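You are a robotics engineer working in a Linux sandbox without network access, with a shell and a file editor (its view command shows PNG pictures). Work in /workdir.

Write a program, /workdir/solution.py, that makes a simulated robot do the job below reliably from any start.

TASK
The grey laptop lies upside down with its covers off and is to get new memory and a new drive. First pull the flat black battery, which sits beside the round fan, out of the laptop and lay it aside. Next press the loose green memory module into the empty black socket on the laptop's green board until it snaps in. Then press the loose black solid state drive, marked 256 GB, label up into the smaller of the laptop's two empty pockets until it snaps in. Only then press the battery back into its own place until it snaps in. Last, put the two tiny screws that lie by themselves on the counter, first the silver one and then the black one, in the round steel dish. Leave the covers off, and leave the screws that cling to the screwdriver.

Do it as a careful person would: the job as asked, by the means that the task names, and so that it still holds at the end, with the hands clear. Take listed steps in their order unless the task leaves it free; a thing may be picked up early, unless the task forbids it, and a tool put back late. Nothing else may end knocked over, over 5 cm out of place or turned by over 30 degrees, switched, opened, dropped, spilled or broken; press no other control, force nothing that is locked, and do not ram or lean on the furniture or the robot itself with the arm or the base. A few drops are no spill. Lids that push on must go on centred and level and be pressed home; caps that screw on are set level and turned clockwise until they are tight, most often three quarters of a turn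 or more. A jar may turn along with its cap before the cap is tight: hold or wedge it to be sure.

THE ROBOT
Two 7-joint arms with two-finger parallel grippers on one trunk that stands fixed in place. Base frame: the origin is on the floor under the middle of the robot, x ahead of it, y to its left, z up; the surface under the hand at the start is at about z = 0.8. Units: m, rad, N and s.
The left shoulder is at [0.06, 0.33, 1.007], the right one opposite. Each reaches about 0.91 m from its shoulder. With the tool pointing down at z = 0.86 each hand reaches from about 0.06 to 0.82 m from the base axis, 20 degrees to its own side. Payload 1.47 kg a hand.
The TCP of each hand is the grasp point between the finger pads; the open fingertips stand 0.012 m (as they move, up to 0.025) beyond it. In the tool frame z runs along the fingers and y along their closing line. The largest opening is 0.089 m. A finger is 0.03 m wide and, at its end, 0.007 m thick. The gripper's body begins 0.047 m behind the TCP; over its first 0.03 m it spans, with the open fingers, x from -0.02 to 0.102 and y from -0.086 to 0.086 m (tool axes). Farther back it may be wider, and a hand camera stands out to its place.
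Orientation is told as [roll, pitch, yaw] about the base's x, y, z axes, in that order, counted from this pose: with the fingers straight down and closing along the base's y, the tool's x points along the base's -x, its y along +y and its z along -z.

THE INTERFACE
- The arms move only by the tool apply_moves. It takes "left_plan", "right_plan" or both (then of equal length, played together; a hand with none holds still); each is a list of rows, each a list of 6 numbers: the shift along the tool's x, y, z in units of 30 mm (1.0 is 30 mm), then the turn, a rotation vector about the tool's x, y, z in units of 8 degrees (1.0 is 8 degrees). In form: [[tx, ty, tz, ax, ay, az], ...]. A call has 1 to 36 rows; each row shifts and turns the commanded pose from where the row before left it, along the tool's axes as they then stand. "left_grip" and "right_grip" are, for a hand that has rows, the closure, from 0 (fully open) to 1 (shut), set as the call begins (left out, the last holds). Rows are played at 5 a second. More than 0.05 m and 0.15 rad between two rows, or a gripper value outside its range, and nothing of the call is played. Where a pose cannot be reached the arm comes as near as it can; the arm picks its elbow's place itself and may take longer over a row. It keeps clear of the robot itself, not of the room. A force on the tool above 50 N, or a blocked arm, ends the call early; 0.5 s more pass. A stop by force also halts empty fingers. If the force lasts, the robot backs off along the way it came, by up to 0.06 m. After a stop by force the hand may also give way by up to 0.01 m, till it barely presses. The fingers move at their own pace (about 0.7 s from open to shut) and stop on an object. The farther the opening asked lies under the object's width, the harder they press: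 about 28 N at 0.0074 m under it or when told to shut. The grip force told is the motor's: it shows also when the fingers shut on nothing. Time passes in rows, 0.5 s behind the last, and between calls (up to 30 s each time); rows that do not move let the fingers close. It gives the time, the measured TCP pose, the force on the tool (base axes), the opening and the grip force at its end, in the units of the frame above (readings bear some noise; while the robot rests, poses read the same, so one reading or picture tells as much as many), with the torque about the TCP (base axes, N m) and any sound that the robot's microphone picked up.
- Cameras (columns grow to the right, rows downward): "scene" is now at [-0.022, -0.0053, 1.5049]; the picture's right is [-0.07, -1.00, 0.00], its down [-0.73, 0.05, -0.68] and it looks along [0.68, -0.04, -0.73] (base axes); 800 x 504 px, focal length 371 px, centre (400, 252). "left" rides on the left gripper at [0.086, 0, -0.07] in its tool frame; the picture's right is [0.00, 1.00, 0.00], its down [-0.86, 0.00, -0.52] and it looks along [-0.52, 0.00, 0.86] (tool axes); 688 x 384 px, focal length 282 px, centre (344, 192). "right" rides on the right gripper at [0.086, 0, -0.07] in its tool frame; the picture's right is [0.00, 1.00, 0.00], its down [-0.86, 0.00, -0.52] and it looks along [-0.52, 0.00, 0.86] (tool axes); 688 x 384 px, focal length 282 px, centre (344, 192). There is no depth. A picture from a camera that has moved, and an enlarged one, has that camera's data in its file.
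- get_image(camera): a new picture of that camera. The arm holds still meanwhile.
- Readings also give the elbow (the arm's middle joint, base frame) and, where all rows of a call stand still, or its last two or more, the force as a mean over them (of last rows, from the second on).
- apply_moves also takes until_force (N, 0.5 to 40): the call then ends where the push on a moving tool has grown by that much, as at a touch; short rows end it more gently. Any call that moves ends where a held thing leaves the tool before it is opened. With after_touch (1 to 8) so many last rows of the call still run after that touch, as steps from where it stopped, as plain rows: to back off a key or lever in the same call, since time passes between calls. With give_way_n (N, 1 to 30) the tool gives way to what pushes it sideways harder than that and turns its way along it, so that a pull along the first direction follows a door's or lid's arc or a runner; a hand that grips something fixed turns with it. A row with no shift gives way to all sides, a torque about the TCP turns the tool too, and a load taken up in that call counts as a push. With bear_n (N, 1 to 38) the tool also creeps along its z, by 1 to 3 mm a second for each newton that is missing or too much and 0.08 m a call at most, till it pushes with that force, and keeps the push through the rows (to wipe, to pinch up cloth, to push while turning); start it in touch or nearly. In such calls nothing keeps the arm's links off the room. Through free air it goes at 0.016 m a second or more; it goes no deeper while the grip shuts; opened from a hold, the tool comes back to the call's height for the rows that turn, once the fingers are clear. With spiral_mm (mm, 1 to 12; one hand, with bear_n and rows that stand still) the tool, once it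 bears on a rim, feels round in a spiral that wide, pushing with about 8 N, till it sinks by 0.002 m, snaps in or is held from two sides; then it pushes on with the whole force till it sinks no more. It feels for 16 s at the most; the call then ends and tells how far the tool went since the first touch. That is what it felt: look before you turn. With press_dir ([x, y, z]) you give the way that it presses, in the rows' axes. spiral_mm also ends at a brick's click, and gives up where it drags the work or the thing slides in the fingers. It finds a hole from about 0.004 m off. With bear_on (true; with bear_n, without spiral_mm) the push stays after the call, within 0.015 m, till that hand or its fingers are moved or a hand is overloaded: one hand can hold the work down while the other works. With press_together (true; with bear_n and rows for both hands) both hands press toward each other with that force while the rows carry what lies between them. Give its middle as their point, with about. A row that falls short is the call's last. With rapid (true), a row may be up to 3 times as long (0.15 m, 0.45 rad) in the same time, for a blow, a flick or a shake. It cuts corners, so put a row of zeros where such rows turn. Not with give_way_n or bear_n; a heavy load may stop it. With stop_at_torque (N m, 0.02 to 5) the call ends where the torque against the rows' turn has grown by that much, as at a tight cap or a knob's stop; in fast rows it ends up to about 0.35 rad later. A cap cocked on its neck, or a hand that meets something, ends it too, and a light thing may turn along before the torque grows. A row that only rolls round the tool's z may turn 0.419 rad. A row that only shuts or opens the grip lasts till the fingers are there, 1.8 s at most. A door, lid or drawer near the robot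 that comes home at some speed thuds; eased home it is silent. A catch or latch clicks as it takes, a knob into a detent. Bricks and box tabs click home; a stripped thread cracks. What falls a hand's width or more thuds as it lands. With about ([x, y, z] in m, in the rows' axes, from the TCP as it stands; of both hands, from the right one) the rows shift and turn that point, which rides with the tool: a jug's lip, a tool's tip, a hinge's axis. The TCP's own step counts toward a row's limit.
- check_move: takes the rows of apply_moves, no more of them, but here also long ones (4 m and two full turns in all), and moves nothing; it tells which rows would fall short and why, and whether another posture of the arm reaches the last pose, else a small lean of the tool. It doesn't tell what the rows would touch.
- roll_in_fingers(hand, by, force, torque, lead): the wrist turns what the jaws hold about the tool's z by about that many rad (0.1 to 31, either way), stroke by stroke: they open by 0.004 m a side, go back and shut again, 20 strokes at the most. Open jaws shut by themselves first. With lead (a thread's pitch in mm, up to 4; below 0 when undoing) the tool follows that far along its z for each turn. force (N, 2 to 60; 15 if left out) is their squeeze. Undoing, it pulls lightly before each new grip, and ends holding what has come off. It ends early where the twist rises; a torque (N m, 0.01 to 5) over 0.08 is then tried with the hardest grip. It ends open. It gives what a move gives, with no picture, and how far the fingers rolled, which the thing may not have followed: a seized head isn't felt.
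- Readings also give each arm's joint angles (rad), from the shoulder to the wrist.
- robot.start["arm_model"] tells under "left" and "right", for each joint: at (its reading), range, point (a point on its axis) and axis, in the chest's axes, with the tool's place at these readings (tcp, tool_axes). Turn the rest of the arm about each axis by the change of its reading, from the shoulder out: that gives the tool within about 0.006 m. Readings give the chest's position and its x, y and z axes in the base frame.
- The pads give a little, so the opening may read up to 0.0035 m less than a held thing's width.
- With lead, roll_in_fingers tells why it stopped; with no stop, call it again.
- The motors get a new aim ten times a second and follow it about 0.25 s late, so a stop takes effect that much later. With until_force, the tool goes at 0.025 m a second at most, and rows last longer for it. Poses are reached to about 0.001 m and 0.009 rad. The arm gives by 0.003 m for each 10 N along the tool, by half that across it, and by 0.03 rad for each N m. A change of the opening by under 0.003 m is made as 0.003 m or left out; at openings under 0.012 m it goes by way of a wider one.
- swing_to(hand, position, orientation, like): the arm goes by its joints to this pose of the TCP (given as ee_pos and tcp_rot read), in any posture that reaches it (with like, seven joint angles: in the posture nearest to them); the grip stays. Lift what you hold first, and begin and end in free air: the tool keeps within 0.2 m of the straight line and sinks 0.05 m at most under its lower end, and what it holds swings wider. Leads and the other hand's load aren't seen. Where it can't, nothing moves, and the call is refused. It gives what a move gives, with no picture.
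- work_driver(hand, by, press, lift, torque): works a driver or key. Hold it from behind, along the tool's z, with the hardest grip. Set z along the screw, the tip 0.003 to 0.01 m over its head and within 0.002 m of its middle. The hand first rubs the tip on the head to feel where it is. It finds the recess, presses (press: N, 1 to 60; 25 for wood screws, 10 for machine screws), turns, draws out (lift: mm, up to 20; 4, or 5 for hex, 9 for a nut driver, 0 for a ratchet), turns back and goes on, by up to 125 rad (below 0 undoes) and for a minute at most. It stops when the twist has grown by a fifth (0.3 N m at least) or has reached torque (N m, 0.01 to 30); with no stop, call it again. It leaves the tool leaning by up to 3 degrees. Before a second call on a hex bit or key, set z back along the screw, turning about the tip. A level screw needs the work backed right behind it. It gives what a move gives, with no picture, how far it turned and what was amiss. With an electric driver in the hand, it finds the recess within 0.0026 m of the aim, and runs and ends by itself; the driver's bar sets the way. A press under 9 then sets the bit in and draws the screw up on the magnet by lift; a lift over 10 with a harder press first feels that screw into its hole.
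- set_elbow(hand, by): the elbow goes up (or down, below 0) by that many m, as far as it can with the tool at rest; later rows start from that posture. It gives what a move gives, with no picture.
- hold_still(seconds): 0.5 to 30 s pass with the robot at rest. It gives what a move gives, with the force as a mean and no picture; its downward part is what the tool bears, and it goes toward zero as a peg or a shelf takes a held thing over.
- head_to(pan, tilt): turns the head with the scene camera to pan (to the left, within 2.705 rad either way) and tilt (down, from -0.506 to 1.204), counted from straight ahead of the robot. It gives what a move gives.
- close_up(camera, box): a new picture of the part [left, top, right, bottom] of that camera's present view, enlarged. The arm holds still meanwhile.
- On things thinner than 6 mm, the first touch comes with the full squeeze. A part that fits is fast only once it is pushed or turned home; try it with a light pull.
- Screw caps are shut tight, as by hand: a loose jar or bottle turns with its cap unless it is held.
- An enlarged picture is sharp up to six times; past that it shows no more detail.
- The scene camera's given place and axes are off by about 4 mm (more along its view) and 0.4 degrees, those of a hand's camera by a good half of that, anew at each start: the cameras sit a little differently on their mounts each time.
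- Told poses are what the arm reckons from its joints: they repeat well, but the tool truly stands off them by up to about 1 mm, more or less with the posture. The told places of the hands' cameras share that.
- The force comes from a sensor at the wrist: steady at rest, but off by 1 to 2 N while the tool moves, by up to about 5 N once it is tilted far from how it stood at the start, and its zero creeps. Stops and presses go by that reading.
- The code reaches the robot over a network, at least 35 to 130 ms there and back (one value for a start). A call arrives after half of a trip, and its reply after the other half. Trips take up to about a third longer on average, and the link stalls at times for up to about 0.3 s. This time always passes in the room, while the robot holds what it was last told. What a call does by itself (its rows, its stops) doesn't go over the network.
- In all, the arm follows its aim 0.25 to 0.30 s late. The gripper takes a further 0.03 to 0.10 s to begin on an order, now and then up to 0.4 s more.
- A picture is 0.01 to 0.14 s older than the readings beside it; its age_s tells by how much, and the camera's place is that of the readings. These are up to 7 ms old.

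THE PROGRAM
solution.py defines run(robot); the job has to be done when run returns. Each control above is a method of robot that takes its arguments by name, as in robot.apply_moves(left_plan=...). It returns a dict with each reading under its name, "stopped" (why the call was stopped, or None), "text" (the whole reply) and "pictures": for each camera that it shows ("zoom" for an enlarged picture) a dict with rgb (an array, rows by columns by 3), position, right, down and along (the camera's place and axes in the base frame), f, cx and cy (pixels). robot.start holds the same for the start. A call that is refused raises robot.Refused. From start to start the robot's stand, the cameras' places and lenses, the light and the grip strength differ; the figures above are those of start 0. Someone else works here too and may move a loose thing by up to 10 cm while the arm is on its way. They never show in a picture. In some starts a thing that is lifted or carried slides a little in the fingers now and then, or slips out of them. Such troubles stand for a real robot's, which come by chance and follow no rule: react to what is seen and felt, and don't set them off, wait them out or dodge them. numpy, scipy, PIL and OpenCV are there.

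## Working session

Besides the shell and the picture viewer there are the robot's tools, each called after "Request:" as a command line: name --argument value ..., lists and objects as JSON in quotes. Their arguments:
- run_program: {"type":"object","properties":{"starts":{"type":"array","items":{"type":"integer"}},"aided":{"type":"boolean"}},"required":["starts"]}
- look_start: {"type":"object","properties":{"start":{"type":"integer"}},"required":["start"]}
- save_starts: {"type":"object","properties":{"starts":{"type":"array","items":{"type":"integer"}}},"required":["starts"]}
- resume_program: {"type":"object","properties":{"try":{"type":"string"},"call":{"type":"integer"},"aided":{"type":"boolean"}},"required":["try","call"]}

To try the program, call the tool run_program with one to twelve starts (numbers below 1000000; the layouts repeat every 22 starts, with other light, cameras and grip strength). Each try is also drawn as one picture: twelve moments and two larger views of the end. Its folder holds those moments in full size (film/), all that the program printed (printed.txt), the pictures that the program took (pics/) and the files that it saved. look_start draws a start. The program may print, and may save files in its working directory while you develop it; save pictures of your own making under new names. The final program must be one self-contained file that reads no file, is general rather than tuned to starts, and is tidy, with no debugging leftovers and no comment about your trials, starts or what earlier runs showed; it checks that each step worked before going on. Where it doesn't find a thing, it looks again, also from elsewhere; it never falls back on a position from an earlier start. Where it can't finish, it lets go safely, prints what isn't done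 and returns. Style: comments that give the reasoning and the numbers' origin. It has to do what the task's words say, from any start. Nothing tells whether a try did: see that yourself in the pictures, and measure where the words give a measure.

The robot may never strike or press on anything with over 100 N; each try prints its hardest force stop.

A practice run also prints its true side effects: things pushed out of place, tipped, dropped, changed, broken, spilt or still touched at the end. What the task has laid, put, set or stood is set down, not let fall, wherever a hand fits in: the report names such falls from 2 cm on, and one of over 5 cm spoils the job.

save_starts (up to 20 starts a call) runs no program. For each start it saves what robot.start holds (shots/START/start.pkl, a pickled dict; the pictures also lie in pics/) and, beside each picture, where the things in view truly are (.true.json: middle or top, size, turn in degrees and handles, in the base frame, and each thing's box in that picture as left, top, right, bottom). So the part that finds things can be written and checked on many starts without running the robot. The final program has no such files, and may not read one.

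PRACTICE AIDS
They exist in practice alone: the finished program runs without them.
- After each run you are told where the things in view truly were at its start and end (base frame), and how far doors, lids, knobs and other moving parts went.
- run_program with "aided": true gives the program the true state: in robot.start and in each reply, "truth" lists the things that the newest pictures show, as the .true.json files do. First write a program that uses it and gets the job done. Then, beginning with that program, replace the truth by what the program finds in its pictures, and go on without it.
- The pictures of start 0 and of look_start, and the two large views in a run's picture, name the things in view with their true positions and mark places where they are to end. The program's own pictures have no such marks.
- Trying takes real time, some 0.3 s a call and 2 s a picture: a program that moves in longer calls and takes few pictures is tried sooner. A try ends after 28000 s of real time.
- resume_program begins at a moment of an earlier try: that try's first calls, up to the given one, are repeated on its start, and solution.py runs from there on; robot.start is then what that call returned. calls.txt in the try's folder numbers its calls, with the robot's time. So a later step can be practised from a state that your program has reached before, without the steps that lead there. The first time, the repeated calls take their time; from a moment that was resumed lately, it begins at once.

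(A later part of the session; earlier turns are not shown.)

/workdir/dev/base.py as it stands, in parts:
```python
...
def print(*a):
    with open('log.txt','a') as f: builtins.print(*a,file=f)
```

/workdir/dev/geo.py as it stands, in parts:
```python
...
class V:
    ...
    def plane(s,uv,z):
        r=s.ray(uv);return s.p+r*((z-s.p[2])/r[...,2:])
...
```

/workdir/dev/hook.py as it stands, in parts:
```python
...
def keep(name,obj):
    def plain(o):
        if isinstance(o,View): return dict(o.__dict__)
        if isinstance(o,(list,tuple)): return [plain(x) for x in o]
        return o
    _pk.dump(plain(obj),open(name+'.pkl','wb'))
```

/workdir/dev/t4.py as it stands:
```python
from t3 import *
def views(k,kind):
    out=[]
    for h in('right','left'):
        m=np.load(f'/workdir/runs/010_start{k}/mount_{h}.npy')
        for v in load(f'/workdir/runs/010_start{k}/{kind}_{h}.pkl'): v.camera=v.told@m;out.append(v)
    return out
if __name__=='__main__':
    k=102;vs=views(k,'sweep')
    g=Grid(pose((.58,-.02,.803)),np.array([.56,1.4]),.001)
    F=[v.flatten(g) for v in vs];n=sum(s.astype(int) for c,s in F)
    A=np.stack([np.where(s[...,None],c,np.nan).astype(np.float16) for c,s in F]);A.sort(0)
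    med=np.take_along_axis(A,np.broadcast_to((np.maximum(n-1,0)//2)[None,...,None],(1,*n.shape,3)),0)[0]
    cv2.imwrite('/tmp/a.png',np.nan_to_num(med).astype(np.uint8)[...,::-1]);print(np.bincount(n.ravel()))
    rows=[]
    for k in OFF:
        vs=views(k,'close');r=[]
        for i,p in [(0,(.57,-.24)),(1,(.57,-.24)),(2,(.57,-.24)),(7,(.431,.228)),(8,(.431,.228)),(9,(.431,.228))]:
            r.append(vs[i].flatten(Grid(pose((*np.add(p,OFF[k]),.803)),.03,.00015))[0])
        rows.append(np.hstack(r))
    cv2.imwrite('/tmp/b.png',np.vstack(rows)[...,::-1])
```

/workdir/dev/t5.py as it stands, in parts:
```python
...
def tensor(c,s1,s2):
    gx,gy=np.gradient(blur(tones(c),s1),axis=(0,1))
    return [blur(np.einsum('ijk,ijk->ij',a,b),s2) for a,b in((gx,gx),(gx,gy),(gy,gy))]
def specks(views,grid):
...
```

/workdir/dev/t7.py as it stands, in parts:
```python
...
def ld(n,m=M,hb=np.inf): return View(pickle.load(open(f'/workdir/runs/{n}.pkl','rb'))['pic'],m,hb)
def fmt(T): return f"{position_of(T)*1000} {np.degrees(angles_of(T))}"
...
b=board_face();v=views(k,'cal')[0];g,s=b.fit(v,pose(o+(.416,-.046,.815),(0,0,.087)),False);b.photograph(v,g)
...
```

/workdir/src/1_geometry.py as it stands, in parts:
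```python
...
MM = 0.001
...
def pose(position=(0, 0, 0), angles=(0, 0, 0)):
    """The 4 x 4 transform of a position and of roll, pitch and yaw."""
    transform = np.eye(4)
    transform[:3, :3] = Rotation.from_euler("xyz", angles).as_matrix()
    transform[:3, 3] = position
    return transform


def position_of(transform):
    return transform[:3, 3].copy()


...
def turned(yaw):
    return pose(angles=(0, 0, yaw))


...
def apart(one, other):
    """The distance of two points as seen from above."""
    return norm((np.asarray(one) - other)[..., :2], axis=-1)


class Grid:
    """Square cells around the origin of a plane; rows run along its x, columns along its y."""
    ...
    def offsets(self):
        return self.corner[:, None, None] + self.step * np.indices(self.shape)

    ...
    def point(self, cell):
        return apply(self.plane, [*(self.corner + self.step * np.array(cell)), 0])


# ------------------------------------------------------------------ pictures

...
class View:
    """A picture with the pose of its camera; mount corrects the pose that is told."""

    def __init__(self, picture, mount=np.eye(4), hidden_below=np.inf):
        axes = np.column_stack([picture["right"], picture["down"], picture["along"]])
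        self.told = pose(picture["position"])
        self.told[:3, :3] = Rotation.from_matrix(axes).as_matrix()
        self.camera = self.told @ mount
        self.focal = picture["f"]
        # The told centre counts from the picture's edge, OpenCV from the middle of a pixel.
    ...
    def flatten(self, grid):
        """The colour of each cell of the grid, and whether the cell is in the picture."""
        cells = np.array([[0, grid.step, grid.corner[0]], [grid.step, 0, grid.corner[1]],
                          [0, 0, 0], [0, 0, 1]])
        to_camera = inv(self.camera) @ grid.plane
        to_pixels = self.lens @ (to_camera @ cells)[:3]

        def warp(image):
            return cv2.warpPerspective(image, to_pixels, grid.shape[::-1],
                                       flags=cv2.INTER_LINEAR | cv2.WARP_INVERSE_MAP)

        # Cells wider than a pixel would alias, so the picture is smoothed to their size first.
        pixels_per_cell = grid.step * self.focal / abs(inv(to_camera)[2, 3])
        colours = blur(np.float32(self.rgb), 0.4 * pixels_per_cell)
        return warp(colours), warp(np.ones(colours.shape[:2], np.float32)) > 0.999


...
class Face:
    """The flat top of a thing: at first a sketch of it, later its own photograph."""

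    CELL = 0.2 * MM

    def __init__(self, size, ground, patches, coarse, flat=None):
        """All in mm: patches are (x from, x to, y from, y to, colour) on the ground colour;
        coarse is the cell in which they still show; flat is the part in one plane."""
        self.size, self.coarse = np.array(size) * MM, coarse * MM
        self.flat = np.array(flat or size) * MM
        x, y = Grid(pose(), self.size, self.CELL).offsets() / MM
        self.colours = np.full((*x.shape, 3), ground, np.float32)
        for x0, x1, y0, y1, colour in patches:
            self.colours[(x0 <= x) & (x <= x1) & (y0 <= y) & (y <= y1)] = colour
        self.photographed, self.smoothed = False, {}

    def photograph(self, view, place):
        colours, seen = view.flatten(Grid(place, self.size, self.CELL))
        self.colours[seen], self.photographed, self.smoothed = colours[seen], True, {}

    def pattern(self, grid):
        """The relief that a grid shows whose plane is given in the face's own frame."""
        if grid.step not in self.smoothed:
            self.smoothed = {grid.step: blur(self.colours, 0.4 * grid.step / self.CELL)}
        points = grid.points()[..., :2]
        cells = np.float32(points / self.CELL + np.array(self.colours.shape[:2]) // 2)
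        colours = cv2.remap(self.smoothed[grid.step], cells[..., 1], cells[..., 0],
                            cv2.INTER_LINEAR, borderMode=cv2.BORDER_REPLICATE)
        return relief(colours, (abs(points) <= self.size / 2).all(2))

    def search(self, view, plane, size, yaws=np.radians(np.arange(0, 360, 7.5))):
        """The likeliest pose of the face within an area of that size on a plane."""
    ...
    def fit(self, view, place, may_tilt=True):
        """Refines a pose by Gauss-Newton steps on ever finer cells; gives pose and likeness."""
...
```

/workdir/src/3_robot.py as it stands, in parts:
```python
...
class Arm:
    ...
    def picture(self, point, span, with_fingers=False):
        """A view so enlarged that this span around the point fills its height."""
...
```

View /tmp/a.png

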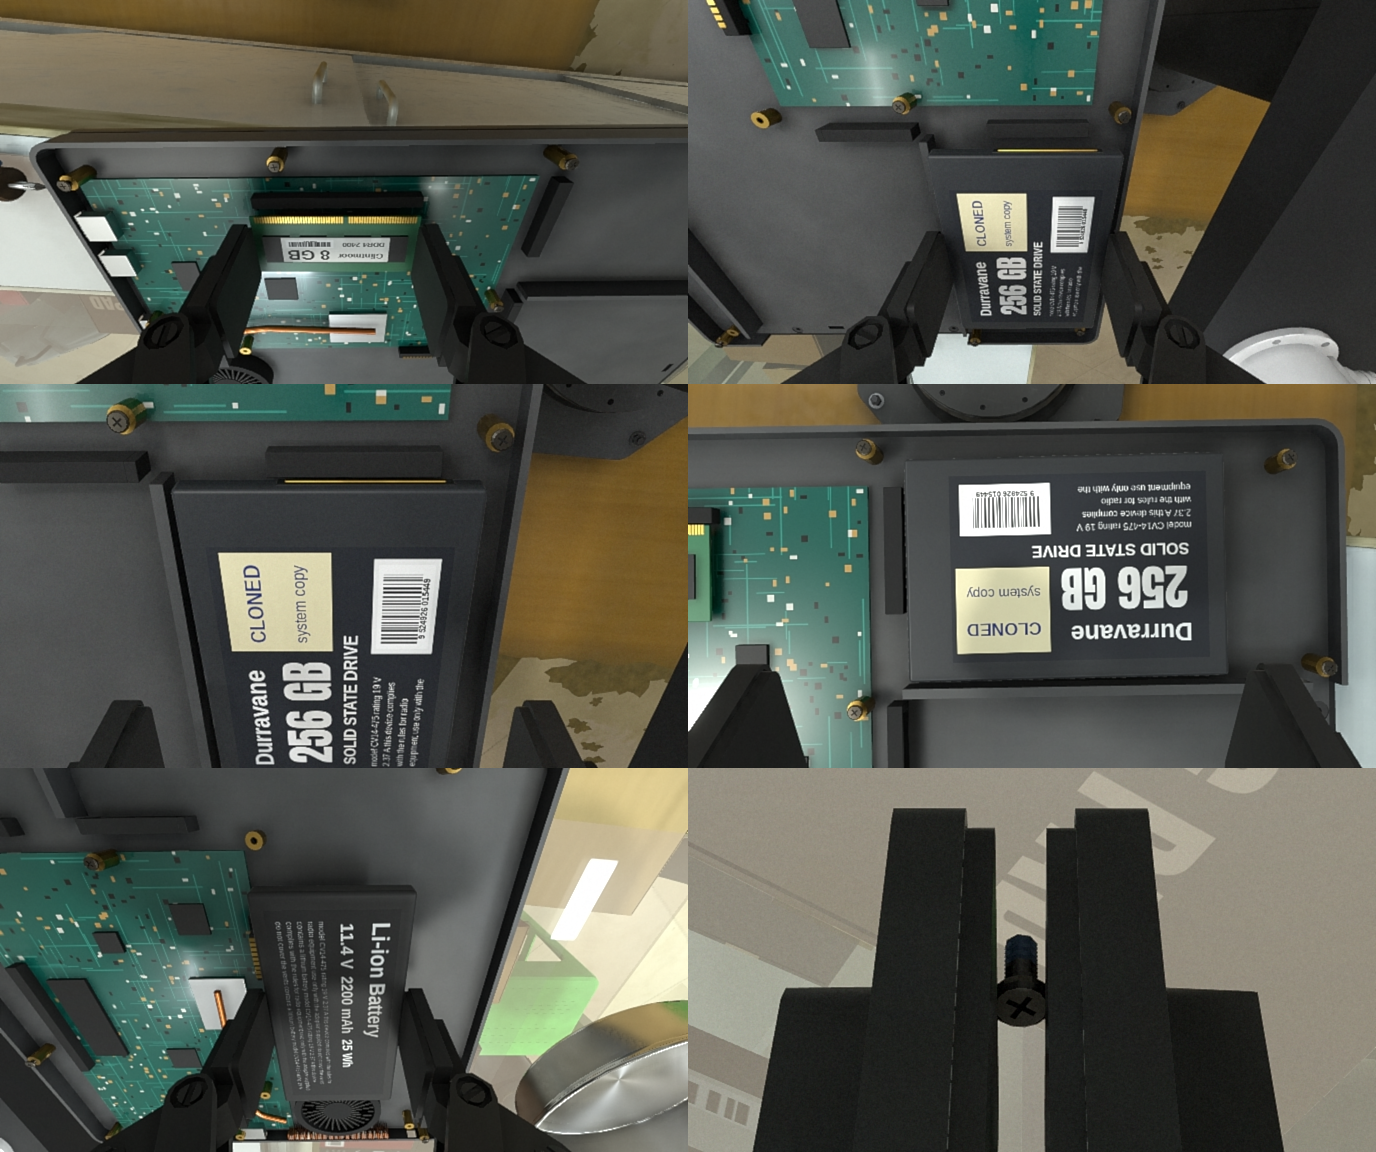

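```bash
cd /workdir && grep -A2 "stretch 1.00\|stretch 0.99" runs/010_start102/log.txt | cut -c1-130; cd dev; cat >> t7.py <<'E'
print()
for n in['006_start0/ramover','005_start0/held1','006_start0/ssdover','005_start0/seat']:
    for hb in(np.inf,.125):
        v=ld(n,np.eye(4) if 'ssd' in n else M,hb);q=b.search(v,g,.03,[0]);B,s=b.fit(v,g,False);print(n,hb,position_of(q)*1000,fmt(B),'%.2f'%s,v.flatten(Grid(g,b.size,.002))[1].mean())
E
python3 t7.py | tail -8
```

```text
stretch 0.9941940717710055 0.22148896963433806 [ 733.6 -585.9 1029.4] [  0.  16. 180.]
  #53 r n4 t71.3 [ 734.6 -584.6 1028.5] [ -0.3  16.  179.8] F [-0.5, 0.0, -0.1] w 88.8 q7 -0.546   
  #54 close_up {'camera': 'right', 'box': [157, 11, 534, 222]} 
--
stretch 1.0054411302990656 0.5322738756046554 [ 733.    52.8 1028.5] [  0.  16. 180.]
  #110 l n3 t139.3 [ 733.1   53.4 1028. ] [  0.1  16.  179.9] F [0.3, -1.4, 0.1] w 88.8 q7 0.651   
  #111 close_up {'camera': 'left', 'box': [155, 11, 532, 221]} 
006_start0/ramover inf [415.96 -45.36 815.69] [415.83 -46.65 814.28] [0.   0.   5.26] 0.37 1.0
006_start0/ramover 0.125 [399.68 -42.76 815.69] [415.96 -45.36 815.69] [0.   0.   4.96] 0.00 0.2153846153846154
005_start0/held1 inf [415.96 -45.36 815.69] [415.91 -46.59 814.99] [0.   0.   5.01] 0.54 0.9531983805668016
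005_start0/held1 0.125 [415.96 -45.36 815.69] [416.08 -46.43 815.28] [0.   0.   4.92] 0.75 0.32728744939271254
006_start0/ssdover inf [415.27 -37.39 815.69] [415.96 -45.36 815.69] [0.   0.   4.96] 0.00 0.17894736842105263
006_start0/ssdover 0.125 [415.27 -37.39 815.69] [415.96 -45.36 815.69] [0.   0.   4.96] 0.00 0.17894736842105263
005_start0/seat inf [415.96 -45.36 815.69] [414.34 -45.19 814.92] [0.   0.   4.09] 0.00 0.3068825910931174
005_start0/seat 0.125 [415.96 -45.36 815.69] [414.34 -45.19 814.92] [0.   0.   4.09] 0.00 0.3068825910931174
```

```bash
cd /workdir && python3 - <<'E'
s=open('src/1_geometry.py').read()
i=s.index('# ------------------------------------------------------------------ pictures')
open('src/1_geometry.py','w').write(s[:i].rstrip()+'\n\n')
E
git init -q 2>/dev/null; rm src/2_things.py; mv src/3_robot.py src/4_robot.py
cat > src/2_pictures.py <<'E'

# ------------------------------------------------------------------ pictures

def blur(image, sigma):
    return cv2.GaussianBlur(image, (0, 0), sigma)


def peak(image):
    return np.unravel_index(np.argmax(image), image.shape)


def ring(inner, outer, step):
    """A mask of the cells between two radii."""
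    return np.uint8(abs(norm(Grid(pose(), 2 * outer, step).offsets(), axis=0) * 2 - outer - inner)
                    <= outer - inner)


def tones(colours):
    """Brightness and hue; hue counts double, as the board is hardly brighter than its case."""
    return cv2.cvtColor(colours, cv2.COLOR_RGB2YCrCb) * np.float32([1, 2, 2])


def edges(colours, sharpness, spread):
    """The structure tensor: the strength of edges, and cosine and sine of twice their direction."""
    along_x, along_y = np.gradient(blur(tones(colours), sharpness), axis=(0, 1))
    xx, xy, yy = (blur(np.einsum("ijk,ijk->ij", one, other), spread) for one, other in
                  [(along_x, along_x), (along_x, along_y), (along_y, along_y)])
    return np.array([xx + yy, xx - yy, 2 * xy])


class View:
    """A picture with the pose of its camera; mount corrects the pose that is told."""

    def __init__(self, picture, mount=np.eye(4), hidden_below=np.inf):
        axes = np.column_stack([picture["right"], picture["down"], picture["along"]])
        self.told = pose(picture["position"])
        self.told[:3, :3] = Rotation.from_matrix(axes).as_matrix()
        self.camera = self.told @ mount
        self.focal = picture["f"]
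        # The told centre counts from the picture's edge, OpenCV from the middle of a pixel.
        self.lens = np.array([[self.focal, 0, picture["cx"] - 0.5],
                              [0, self.focal, picture["cy"] - 0.5], [0, 0, 1]])
        rows = min(len(picture["rgb"]), picture["cy"] + self.focal * hidden_below)
        self.rgb = np.ascontiguousarray(picture["rgb"][:max(int(rows), 2)], np.uint8)

    def flatten(self, grid):
        """The colour of each cell of the grid, and whether the cell is in the picture."""
        cells = np.array([[0, grid.step, grid.corner[0]], [grid.step, 0, grid.corner[1]],
                          [0, 0, 0], [0, 0, 1]])
        to_camera = inv(self.camera) @ grid.plane
        to_pixels = self.lens @ (to_camera @ cells)[:3]

        def warp(image):
            return cv2.warpPerspective(image, to_pixels, grid.shape[::-1],
                                       flags=cv2.INTER_LINEAR | cv2.WARP_INVERSE_MAP)

        # Cells wider than a pixel would alias, so the picture is smoothed to their size first.
        pixels_per_cell = grid.step * self.focal / max(inv(to_camera)[2, 3], 0.1)
        colours = blur(np.float32(self.rgb), 0.4 * pixels_per_cell)
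        return warp(colours), warp(np.ones(colours.shape[:2], np.float32)) > 0.999


def relief(colours, seen):
    """Edges and spots, with the contrast evened out.

    Light, shadows, glare and colour cast vary slowly across a picture and drop out.
    Contrast under about 4 grey levels is grain and stays weak.
    """
    seen = np.float32(seen)

    def smooth(image, sigma):
        weight = blur(seen, sigma)[..., None] + 1e-6
        return blur(image * seen[..., None], sigma).reshape(image.shape) / weight

    detail = smooth(tones(colours), 0.8) - smooth(tones(colours), 3.5)
    contrast = smooth((detail ** 2).sum(2, keepdims=True), 5)
    return seen[..., None] * detail / np.sqrt(contrast + 4 ** 2)


class Face:
    """The flat top of a thing: at first a sketch of it, later its own photograph."""

    CELL = 0.2 * MM

    def __init__(self, size, ground, patches, coarse, flat=None):
        """All in mm: patches are (x from, x to, y from, y to, colour) on the ground colour;
        coarse is the cell in which they still show; flat is the part in one plane."""
        self.size, self.coarse = np.array(size) * MM, coarse * MM
        self.flat = np.array(flat or size) * MM
        x, y = Grid(pose(), self.size, self.CELL).offsets() / MM
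        self.colours = np.full((*x.shape, 3), ground, np.float32)
        for x0, x1, y0, y1, colour in patches:
            self.colours[(x0 <= x) & (x <= x1) & (y0 <= y) & (y <= y1)] = colour
        self.photographed, self.smoothed = False, {}

    def learn(self, view, place):
        if not self.photographed:
            colours, seen = view.flatten(Grid(place, self.size, self.CELL))
            self.colours[seen], self.photographed, self.smoothed = colours[seen], True, {}

    def pattern(self, grid):
        """The relief that a grid shows whose plane is given in the face's own frame."""
        if grid.step not in self.smoothed:
            self.smoothed = {grid.step: blur(self.colours, 0.4 * grid.step / self.CELL)}
        points = grid.points()[..., :2]
        cells = np.float32(points / self.CELL + np.array(self.colours.shape[:2]) // 2)
        colours = cv2.remap(self.smoothed[grid.step], cells[..., 1], cells[..., 0],
                            cv2.INTER_LINEAR, borderMode=cv2.BORDER_REPLICATE)
        return relief(colours, (abs(points) <= self.size / 2).all(2))

    def search(self, view, plane, size, turn=np.pi):
        """The likeliest pose within an area of that size on a plane, turned by that much at most."""
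        span = norm(self.size)
        area = Grid(plane, size + span, self.coarse)
        scene = relief(*view.flatten(area))
        finds = []
        # Steps of 0.13 rad leave the corners two or three cells off, which fit() pulls in.
        for yaw in 0.13 * np.arange(-round(turn / 0.13), round(turn / 0.13) + 1):
            pattern = self.pattern(Grid(turned(-yaw), span, self.coarse))
            scores = cv2.matchTemplate(scene, pattern, cv2.TM_CCORR) / (pattern ** 2).sum()
            place = plane @ turned(yaw)
            place[:3, 3] = area.point(np.add(peak(scores), len(pattern) // 2))
            finds.append((scores.max(), place))
        return max(finds, key=lambda find: find[0])[1]

    def fit(self, view, place, may_tilt=True, least_seen=0.6):
        """Refines a pose by Gauss-Newton steps on ever finer cells; gives it with its correlation."""
        free = [0, 1, 2, 3, 4, 5] if may_tilt and self.photographed else [0, 1, 2, 5]
        pixel = norm(position_of(view.camera) - position_of(place)) / view.focal
        finest = max(1.2 * pixel, (0.3 if self.photographed else 0.5) * MM)
        for step in np.geomspace(self.coarse, min(finest, self.coarse), 4):
            x, y = Grid(pose(), self.flat, step).offsets()[..., None]
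            pattern = self.pattern(Grid(pose(), self.flat, step))
            along_x, along_y = np.gradient(pattern, step, axis=(0, 1))
            # Seen from the eye, a point that rises moves away from the eye's foot.
            eye = position_of(inv(place) @ view.camera)
            rise = (along_x * (x - eye[0]) + along_y * (y - eye[1])) / eye[2]
            slopes = np.stack([along_x, along_y, rise, rise * y, -rise * x,
                               along_y * x - along_x * y], -1)[..., free]
            for _ in range(20):
                colours, seen = view.flatten(Grid(place, self.flat, step))
                if seen.mean() < least_seen:
                    return place, 0.0
                shown, wanted = relief(colours, seen)[seen].ravel(), pattern[seen].ravel()
                score = shown @ wanted / (norm(shown) * norm(wanted) + 1e-6)
                rows = slopes[seen].reshape(-1, len(free))
                change = np.zeros(6)
                change[free] = np.linalg.pinv(rows.T @ rows) @ (rows.T @ (score * wanted - shown))
                # What the pattern does not explain weakens the pull, hence the gain.
                change /= max(score, 0.5)
                place = place @ pose(change[:3], np.clip(change[3:], -0.1, 0.1))
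                if norm(change[:3]) + norm(change[3:]) * norm(self.flat) / 2 < 0.1 * step:
                    break
        return place, score


class Rim:
    """The circle that a shiny dish keeps whatever it mirrors; it is sought like a Face."""

    def __init__(self, radius):
        self.radius = radius

    def learn(self, view, place):
        """Reflections change with the view, so there is nothing to keep."""

    def best_circle(self, view, grid):
        """The centre around which edges run most truly, and the share of the circle that they cover."""
        colours, seen = view.flatten(grid)
        strength, cosine, sine = edges(colours, 0.8, 0.8)
        weight = cv2.erode(np.uint8(seen), np.ones((7, 7))) / (strength + 3 ** 2)
        x, y = Grid(pose(), 2.2 * self.radius, grid.step).offsets()
        band, angle = np.exp(-0.5 * ((np.hypot(x, y) - self.radius) / grid.step) ** 2), np.arctan2(y, x)
        scores = sum(cv2.filter2D(part * weight, -1, band * wave(2 * angle) / band.sum(),
                                  borderType=cv2.BORDER_CONSTANT)
                     for part, wave in [(cosine, np.cos), (sine, np.sin)])
        return pose(grid.point(peak(scores))), scores.max()

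    def search(self, view, plane, size, turn=None):
        return self.best_circle(view, Grid(plane, size + 2 * self.radius, 2 * MM))[0]

    def fit(self, view, place, may_tilt=None, least_seen=None):
        return self.best_circle(view, Grid(place, 2.4 * self.radius, MM))


def corner_map(views, grid):
    """How strongly each cell shows a corner or spot in all its views (NaN with under three).

    The counter is glass. What lies under it shifts from view to view, so only what lies on the
    grid's plane is left in the minimum; straight edges such as the frame's drop out too.
    """
    least, count = np.full(grid.shape, np.inf, np.float32), np.zeros(grid.shape, int)
    for view in views:
        colours, seen = view.flatten(grid)
        seen = cv2.erode(np.uint8(seen), ring(0, 5 * MM, grid.step)) > 0
        strength, cosine, sine = edges(colours, 0.5 * MM / grid.step, 2 * MM / grid.step)
        corners = np.sqrt(np.maximum(strength - np.hypot(cosine, sine), 0)) * MM / grid.step
        least[seen] = np.minimum(least, corners)[seen]
        count += seen
    return np.where(count >= 3, least, np.nan)


def lone_speck(views, point):
    """Position and brightness of a screw-sized thing by itself near the point, or None."""
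    step = 0.4 * MM
    grid = Grid(pose(point), 44 * MM, step)
    radius = norm(grid.offsets(), axis=0)
    # With the rows laid along any straight edges behind it, the rows' medians take those out.
    _, cosine, sine = sum(edges(view.flatten(grid)[0], 1, 1)[:, radius > 7 * MM].mean(1) for view in views)
    grid.plane = pose(point, (0, 0, np.arctan2(sine, cosine) / 2))
    patches = [blur(tones(view.flatten(grid)[0]), 1) for view in views]
    slopes = [np.gradient(patch - np.median(patch, 1, keepdims=True), axis=(0, 1)) for patch in patches]
    detail = np.min([np.sqrt(blur(np.square(slope).sum((0, 3)), 3)) for slope in slopes], 0)
    middle = grid.point(peak(blur(detail, 3) * (radius < 6 * MM)))
    radius = apart(grid.points(), middle)
    # A screw is 7 mm long. Detail beyond it means a corner of something larger, or a cluster
    # like the one on the screwdriver; under 2.5 grey levels a cell it is grain.
    core, around = radius < 2 * MM, (8 * MM < radius) & (radius < 15 * MM)
    if detail[core].mean() < max(2.5, 1.8 * detail[around].max()):
        return None
    return middle, np.median([patch[core, 0].mean() for patch in patches])

E
cat > src/3_things.py <<'E'

# ------------------------------------------------------------------ the things
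# Sizes and markings are measured on the things, with x across and y along each of them.
# The laptop's frame is the middle of its board, x from the socket toward the battery.
# A part's frame is the middle of its top, turned the way it sits in the laptop.

BLACK, GREY, PRINT, WHITE = (50, 50, 50), (85, 85, 88), (160, 160, 160), (230, 230, 230)
TEAL, GREEN, GOLD, CREAM = (55, 125, 110), (55, 120, 80), (170, 155, 65), (200, 198, 155)

# Heights over the counter.
BOARD_LEVEL, CASE_TOP, DISH_FLOOR, DISH_TOP, SCREW_MIDDLE = np.array([15, 23, 15.5, 43, 3.5]) * MM
CASE_MIDDLE, CASE_SIZE = np.array([44.3, 69.2]) * MM, np.array([246, 344]) * MM
# Bare floor of the larger pocket, as near to the battery as a second hand finds room.
STEADYING_SPOT = np.array([94, 129, -2]) * MM
DISH_RADIUS, DISH_FLOOR_RADIUS = 73 * MM, 55 * MM


class Thing:
    """What a thing looks like and where it was last seen."""

    def __init__(self, name, face, level, span, enough):
        """level: of its face over the counter; span: what a close look has to take in;
        enough: the least score of its face that counts, midway from chance to a true match."""
        self.name, self.face, self.level, self.span, self.enough = name, face, level, span, enough
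        self.place = None


class Part(Thing):
    """A thing that snaps into the laptop; all in mm."""

    def __init__(self, name, face, size, seat, bite, axis=0, grip_x=0, press_x=0):
        """bite: how far the fingertips reach under its top; axis: the side that they close on
        to seat it; grip_x and press_x: how far off its middle they hold it and press it."""
        super().__init__(name, face, size[2] * MM, (size[0] + 45) * MM, enough=0.6)
        self.size, self.seat, self.bite = np.array(size) * MM, pose(np.array(seat) * MM), bite * MM
        self.axis, self.grip_x, self.press_x = axis, grip_x * MM, press_x * MM


class Screw:
    def __init__(self, point, brightness):
        self.point, self.brightness = point, brightness


def the_laptop():
    # The sketch leaves out the board's many specks and tracks, so it scores low.
    face = Face((130, 190), GREY, [
        (-60.3, 60.3, -90.3, 90.3, TEAL),
        (-43.8, -25.7, -17, 35.3, BLACK), (-55.5, -49.5, -26.5, 45, BLACK),     # socket
        (-15.5, 4.5, -71.8, -59.3, BLACK), (-3.6, 12.5, -28.6, -12.5, BLACK),   # chips
        (-10.8, -0.8, 49.2, 59.4, BLACK), (25, 39, 57.2, 71.3, BLACK),
        (23.4, 49.6, 3.2, 35.4, PRINT)], coarse=4)                              # heat spreader
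    return Thing("laptop", face, BOARD_LEVEL, span=0.15, enough=0.24)


def the_battery():
    small_print = [(x, x + 1.7, y, 45.9, PRINT) for x, y in
                   [(-19.3, -44.8), (-15.7, -45.5), (-12.1, -39.2), (-8.4, -40.8), (-4.7, -40.4)]]
    ratings = [(2.4, 6.9, y0, y1, PRINT) for y0, y1 in [(-28.2, -10), (-6, 23.3), (26.8, 44.8)]]
    title = [(13.3, 18.3, -9, 19.7, PRINT), (13.3, 18.3, 22.8, 45, PRINT)]
    face = Face((52, 107), BLACK, small_print + ratings + title, coarse=1.6)
    return Part("battery", face, size=(56, 110, 8.5), seat=(92.9, 25.6, 6.7), bite=5)


def the_module():
    # The label and the chips stand 1.4 mm over the green card, so only they are fitted.
    face = Face((30, 67), GREEN, [
        (-15, -12, -32, 32, GOLD), (-6, 8, -29.5, 29.5, BLACK), (-5.5, 7.5, -22, 22, WHITE),
        (1, 6.4, -19.9, -2.4, PRINT), (-3.7, -0.9, -19, -2.2, PRINT),
        (3, 5.6, 1, 20, PRINT), (-3.2, -0.7, 3, 20, PRINT)], coarse=1.3, flat=(19, 64))
    # It is held by its ends, away from the contacts and from the socket's bar.
    return Part("memory module", face, size=(30, 67.6, 4), seat=(-33.6, 9.1, 6.3), bite=3.4,
                axis=1, grip_x=3)


def the_drive():
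    small_print = [(x, x + 1.7, y, 39.2, PRINT) for x, y in
                   [(-24.7, 4.1), (-20.9, 11.4), (-16.9, 5.3), (-13, 3.5)]]
    face = Face((65, 95), BLACK, small_print + [
        (-26.3, -10.3, -32.9, -4.5, WHITE), (-22.1, -12.6, -28.8, -7.9, PRINT),     # bar code
        (-0.3, 26.2, -34.7, -5.4, CREAM),                                           # sticker
        (0.5, 13.6, 16, 37.5, PRINT), (0.5, 13.6, -1.7, 12, PRINT),                 # 256 GB
        (-6.6, -3.1, -10.6, 38.2, PRINT), (18.4, 22.4, 1, 38.5, PRINT)], coarse=2.2)
    # Its pocket is at the laptop's very edge; a push farther in cannot tip the laptop.
    return Part("drive", face, size=(70, 100, 7), seat=(-34.2, 154.7, 5), bite=4.5, press_x=8)


def the_dish():
    return Thing("dish", Rim(DISH_RADIUS), DISH_TOP, span=0.2, enough=0.45)

E
```

```text
(no output)
```

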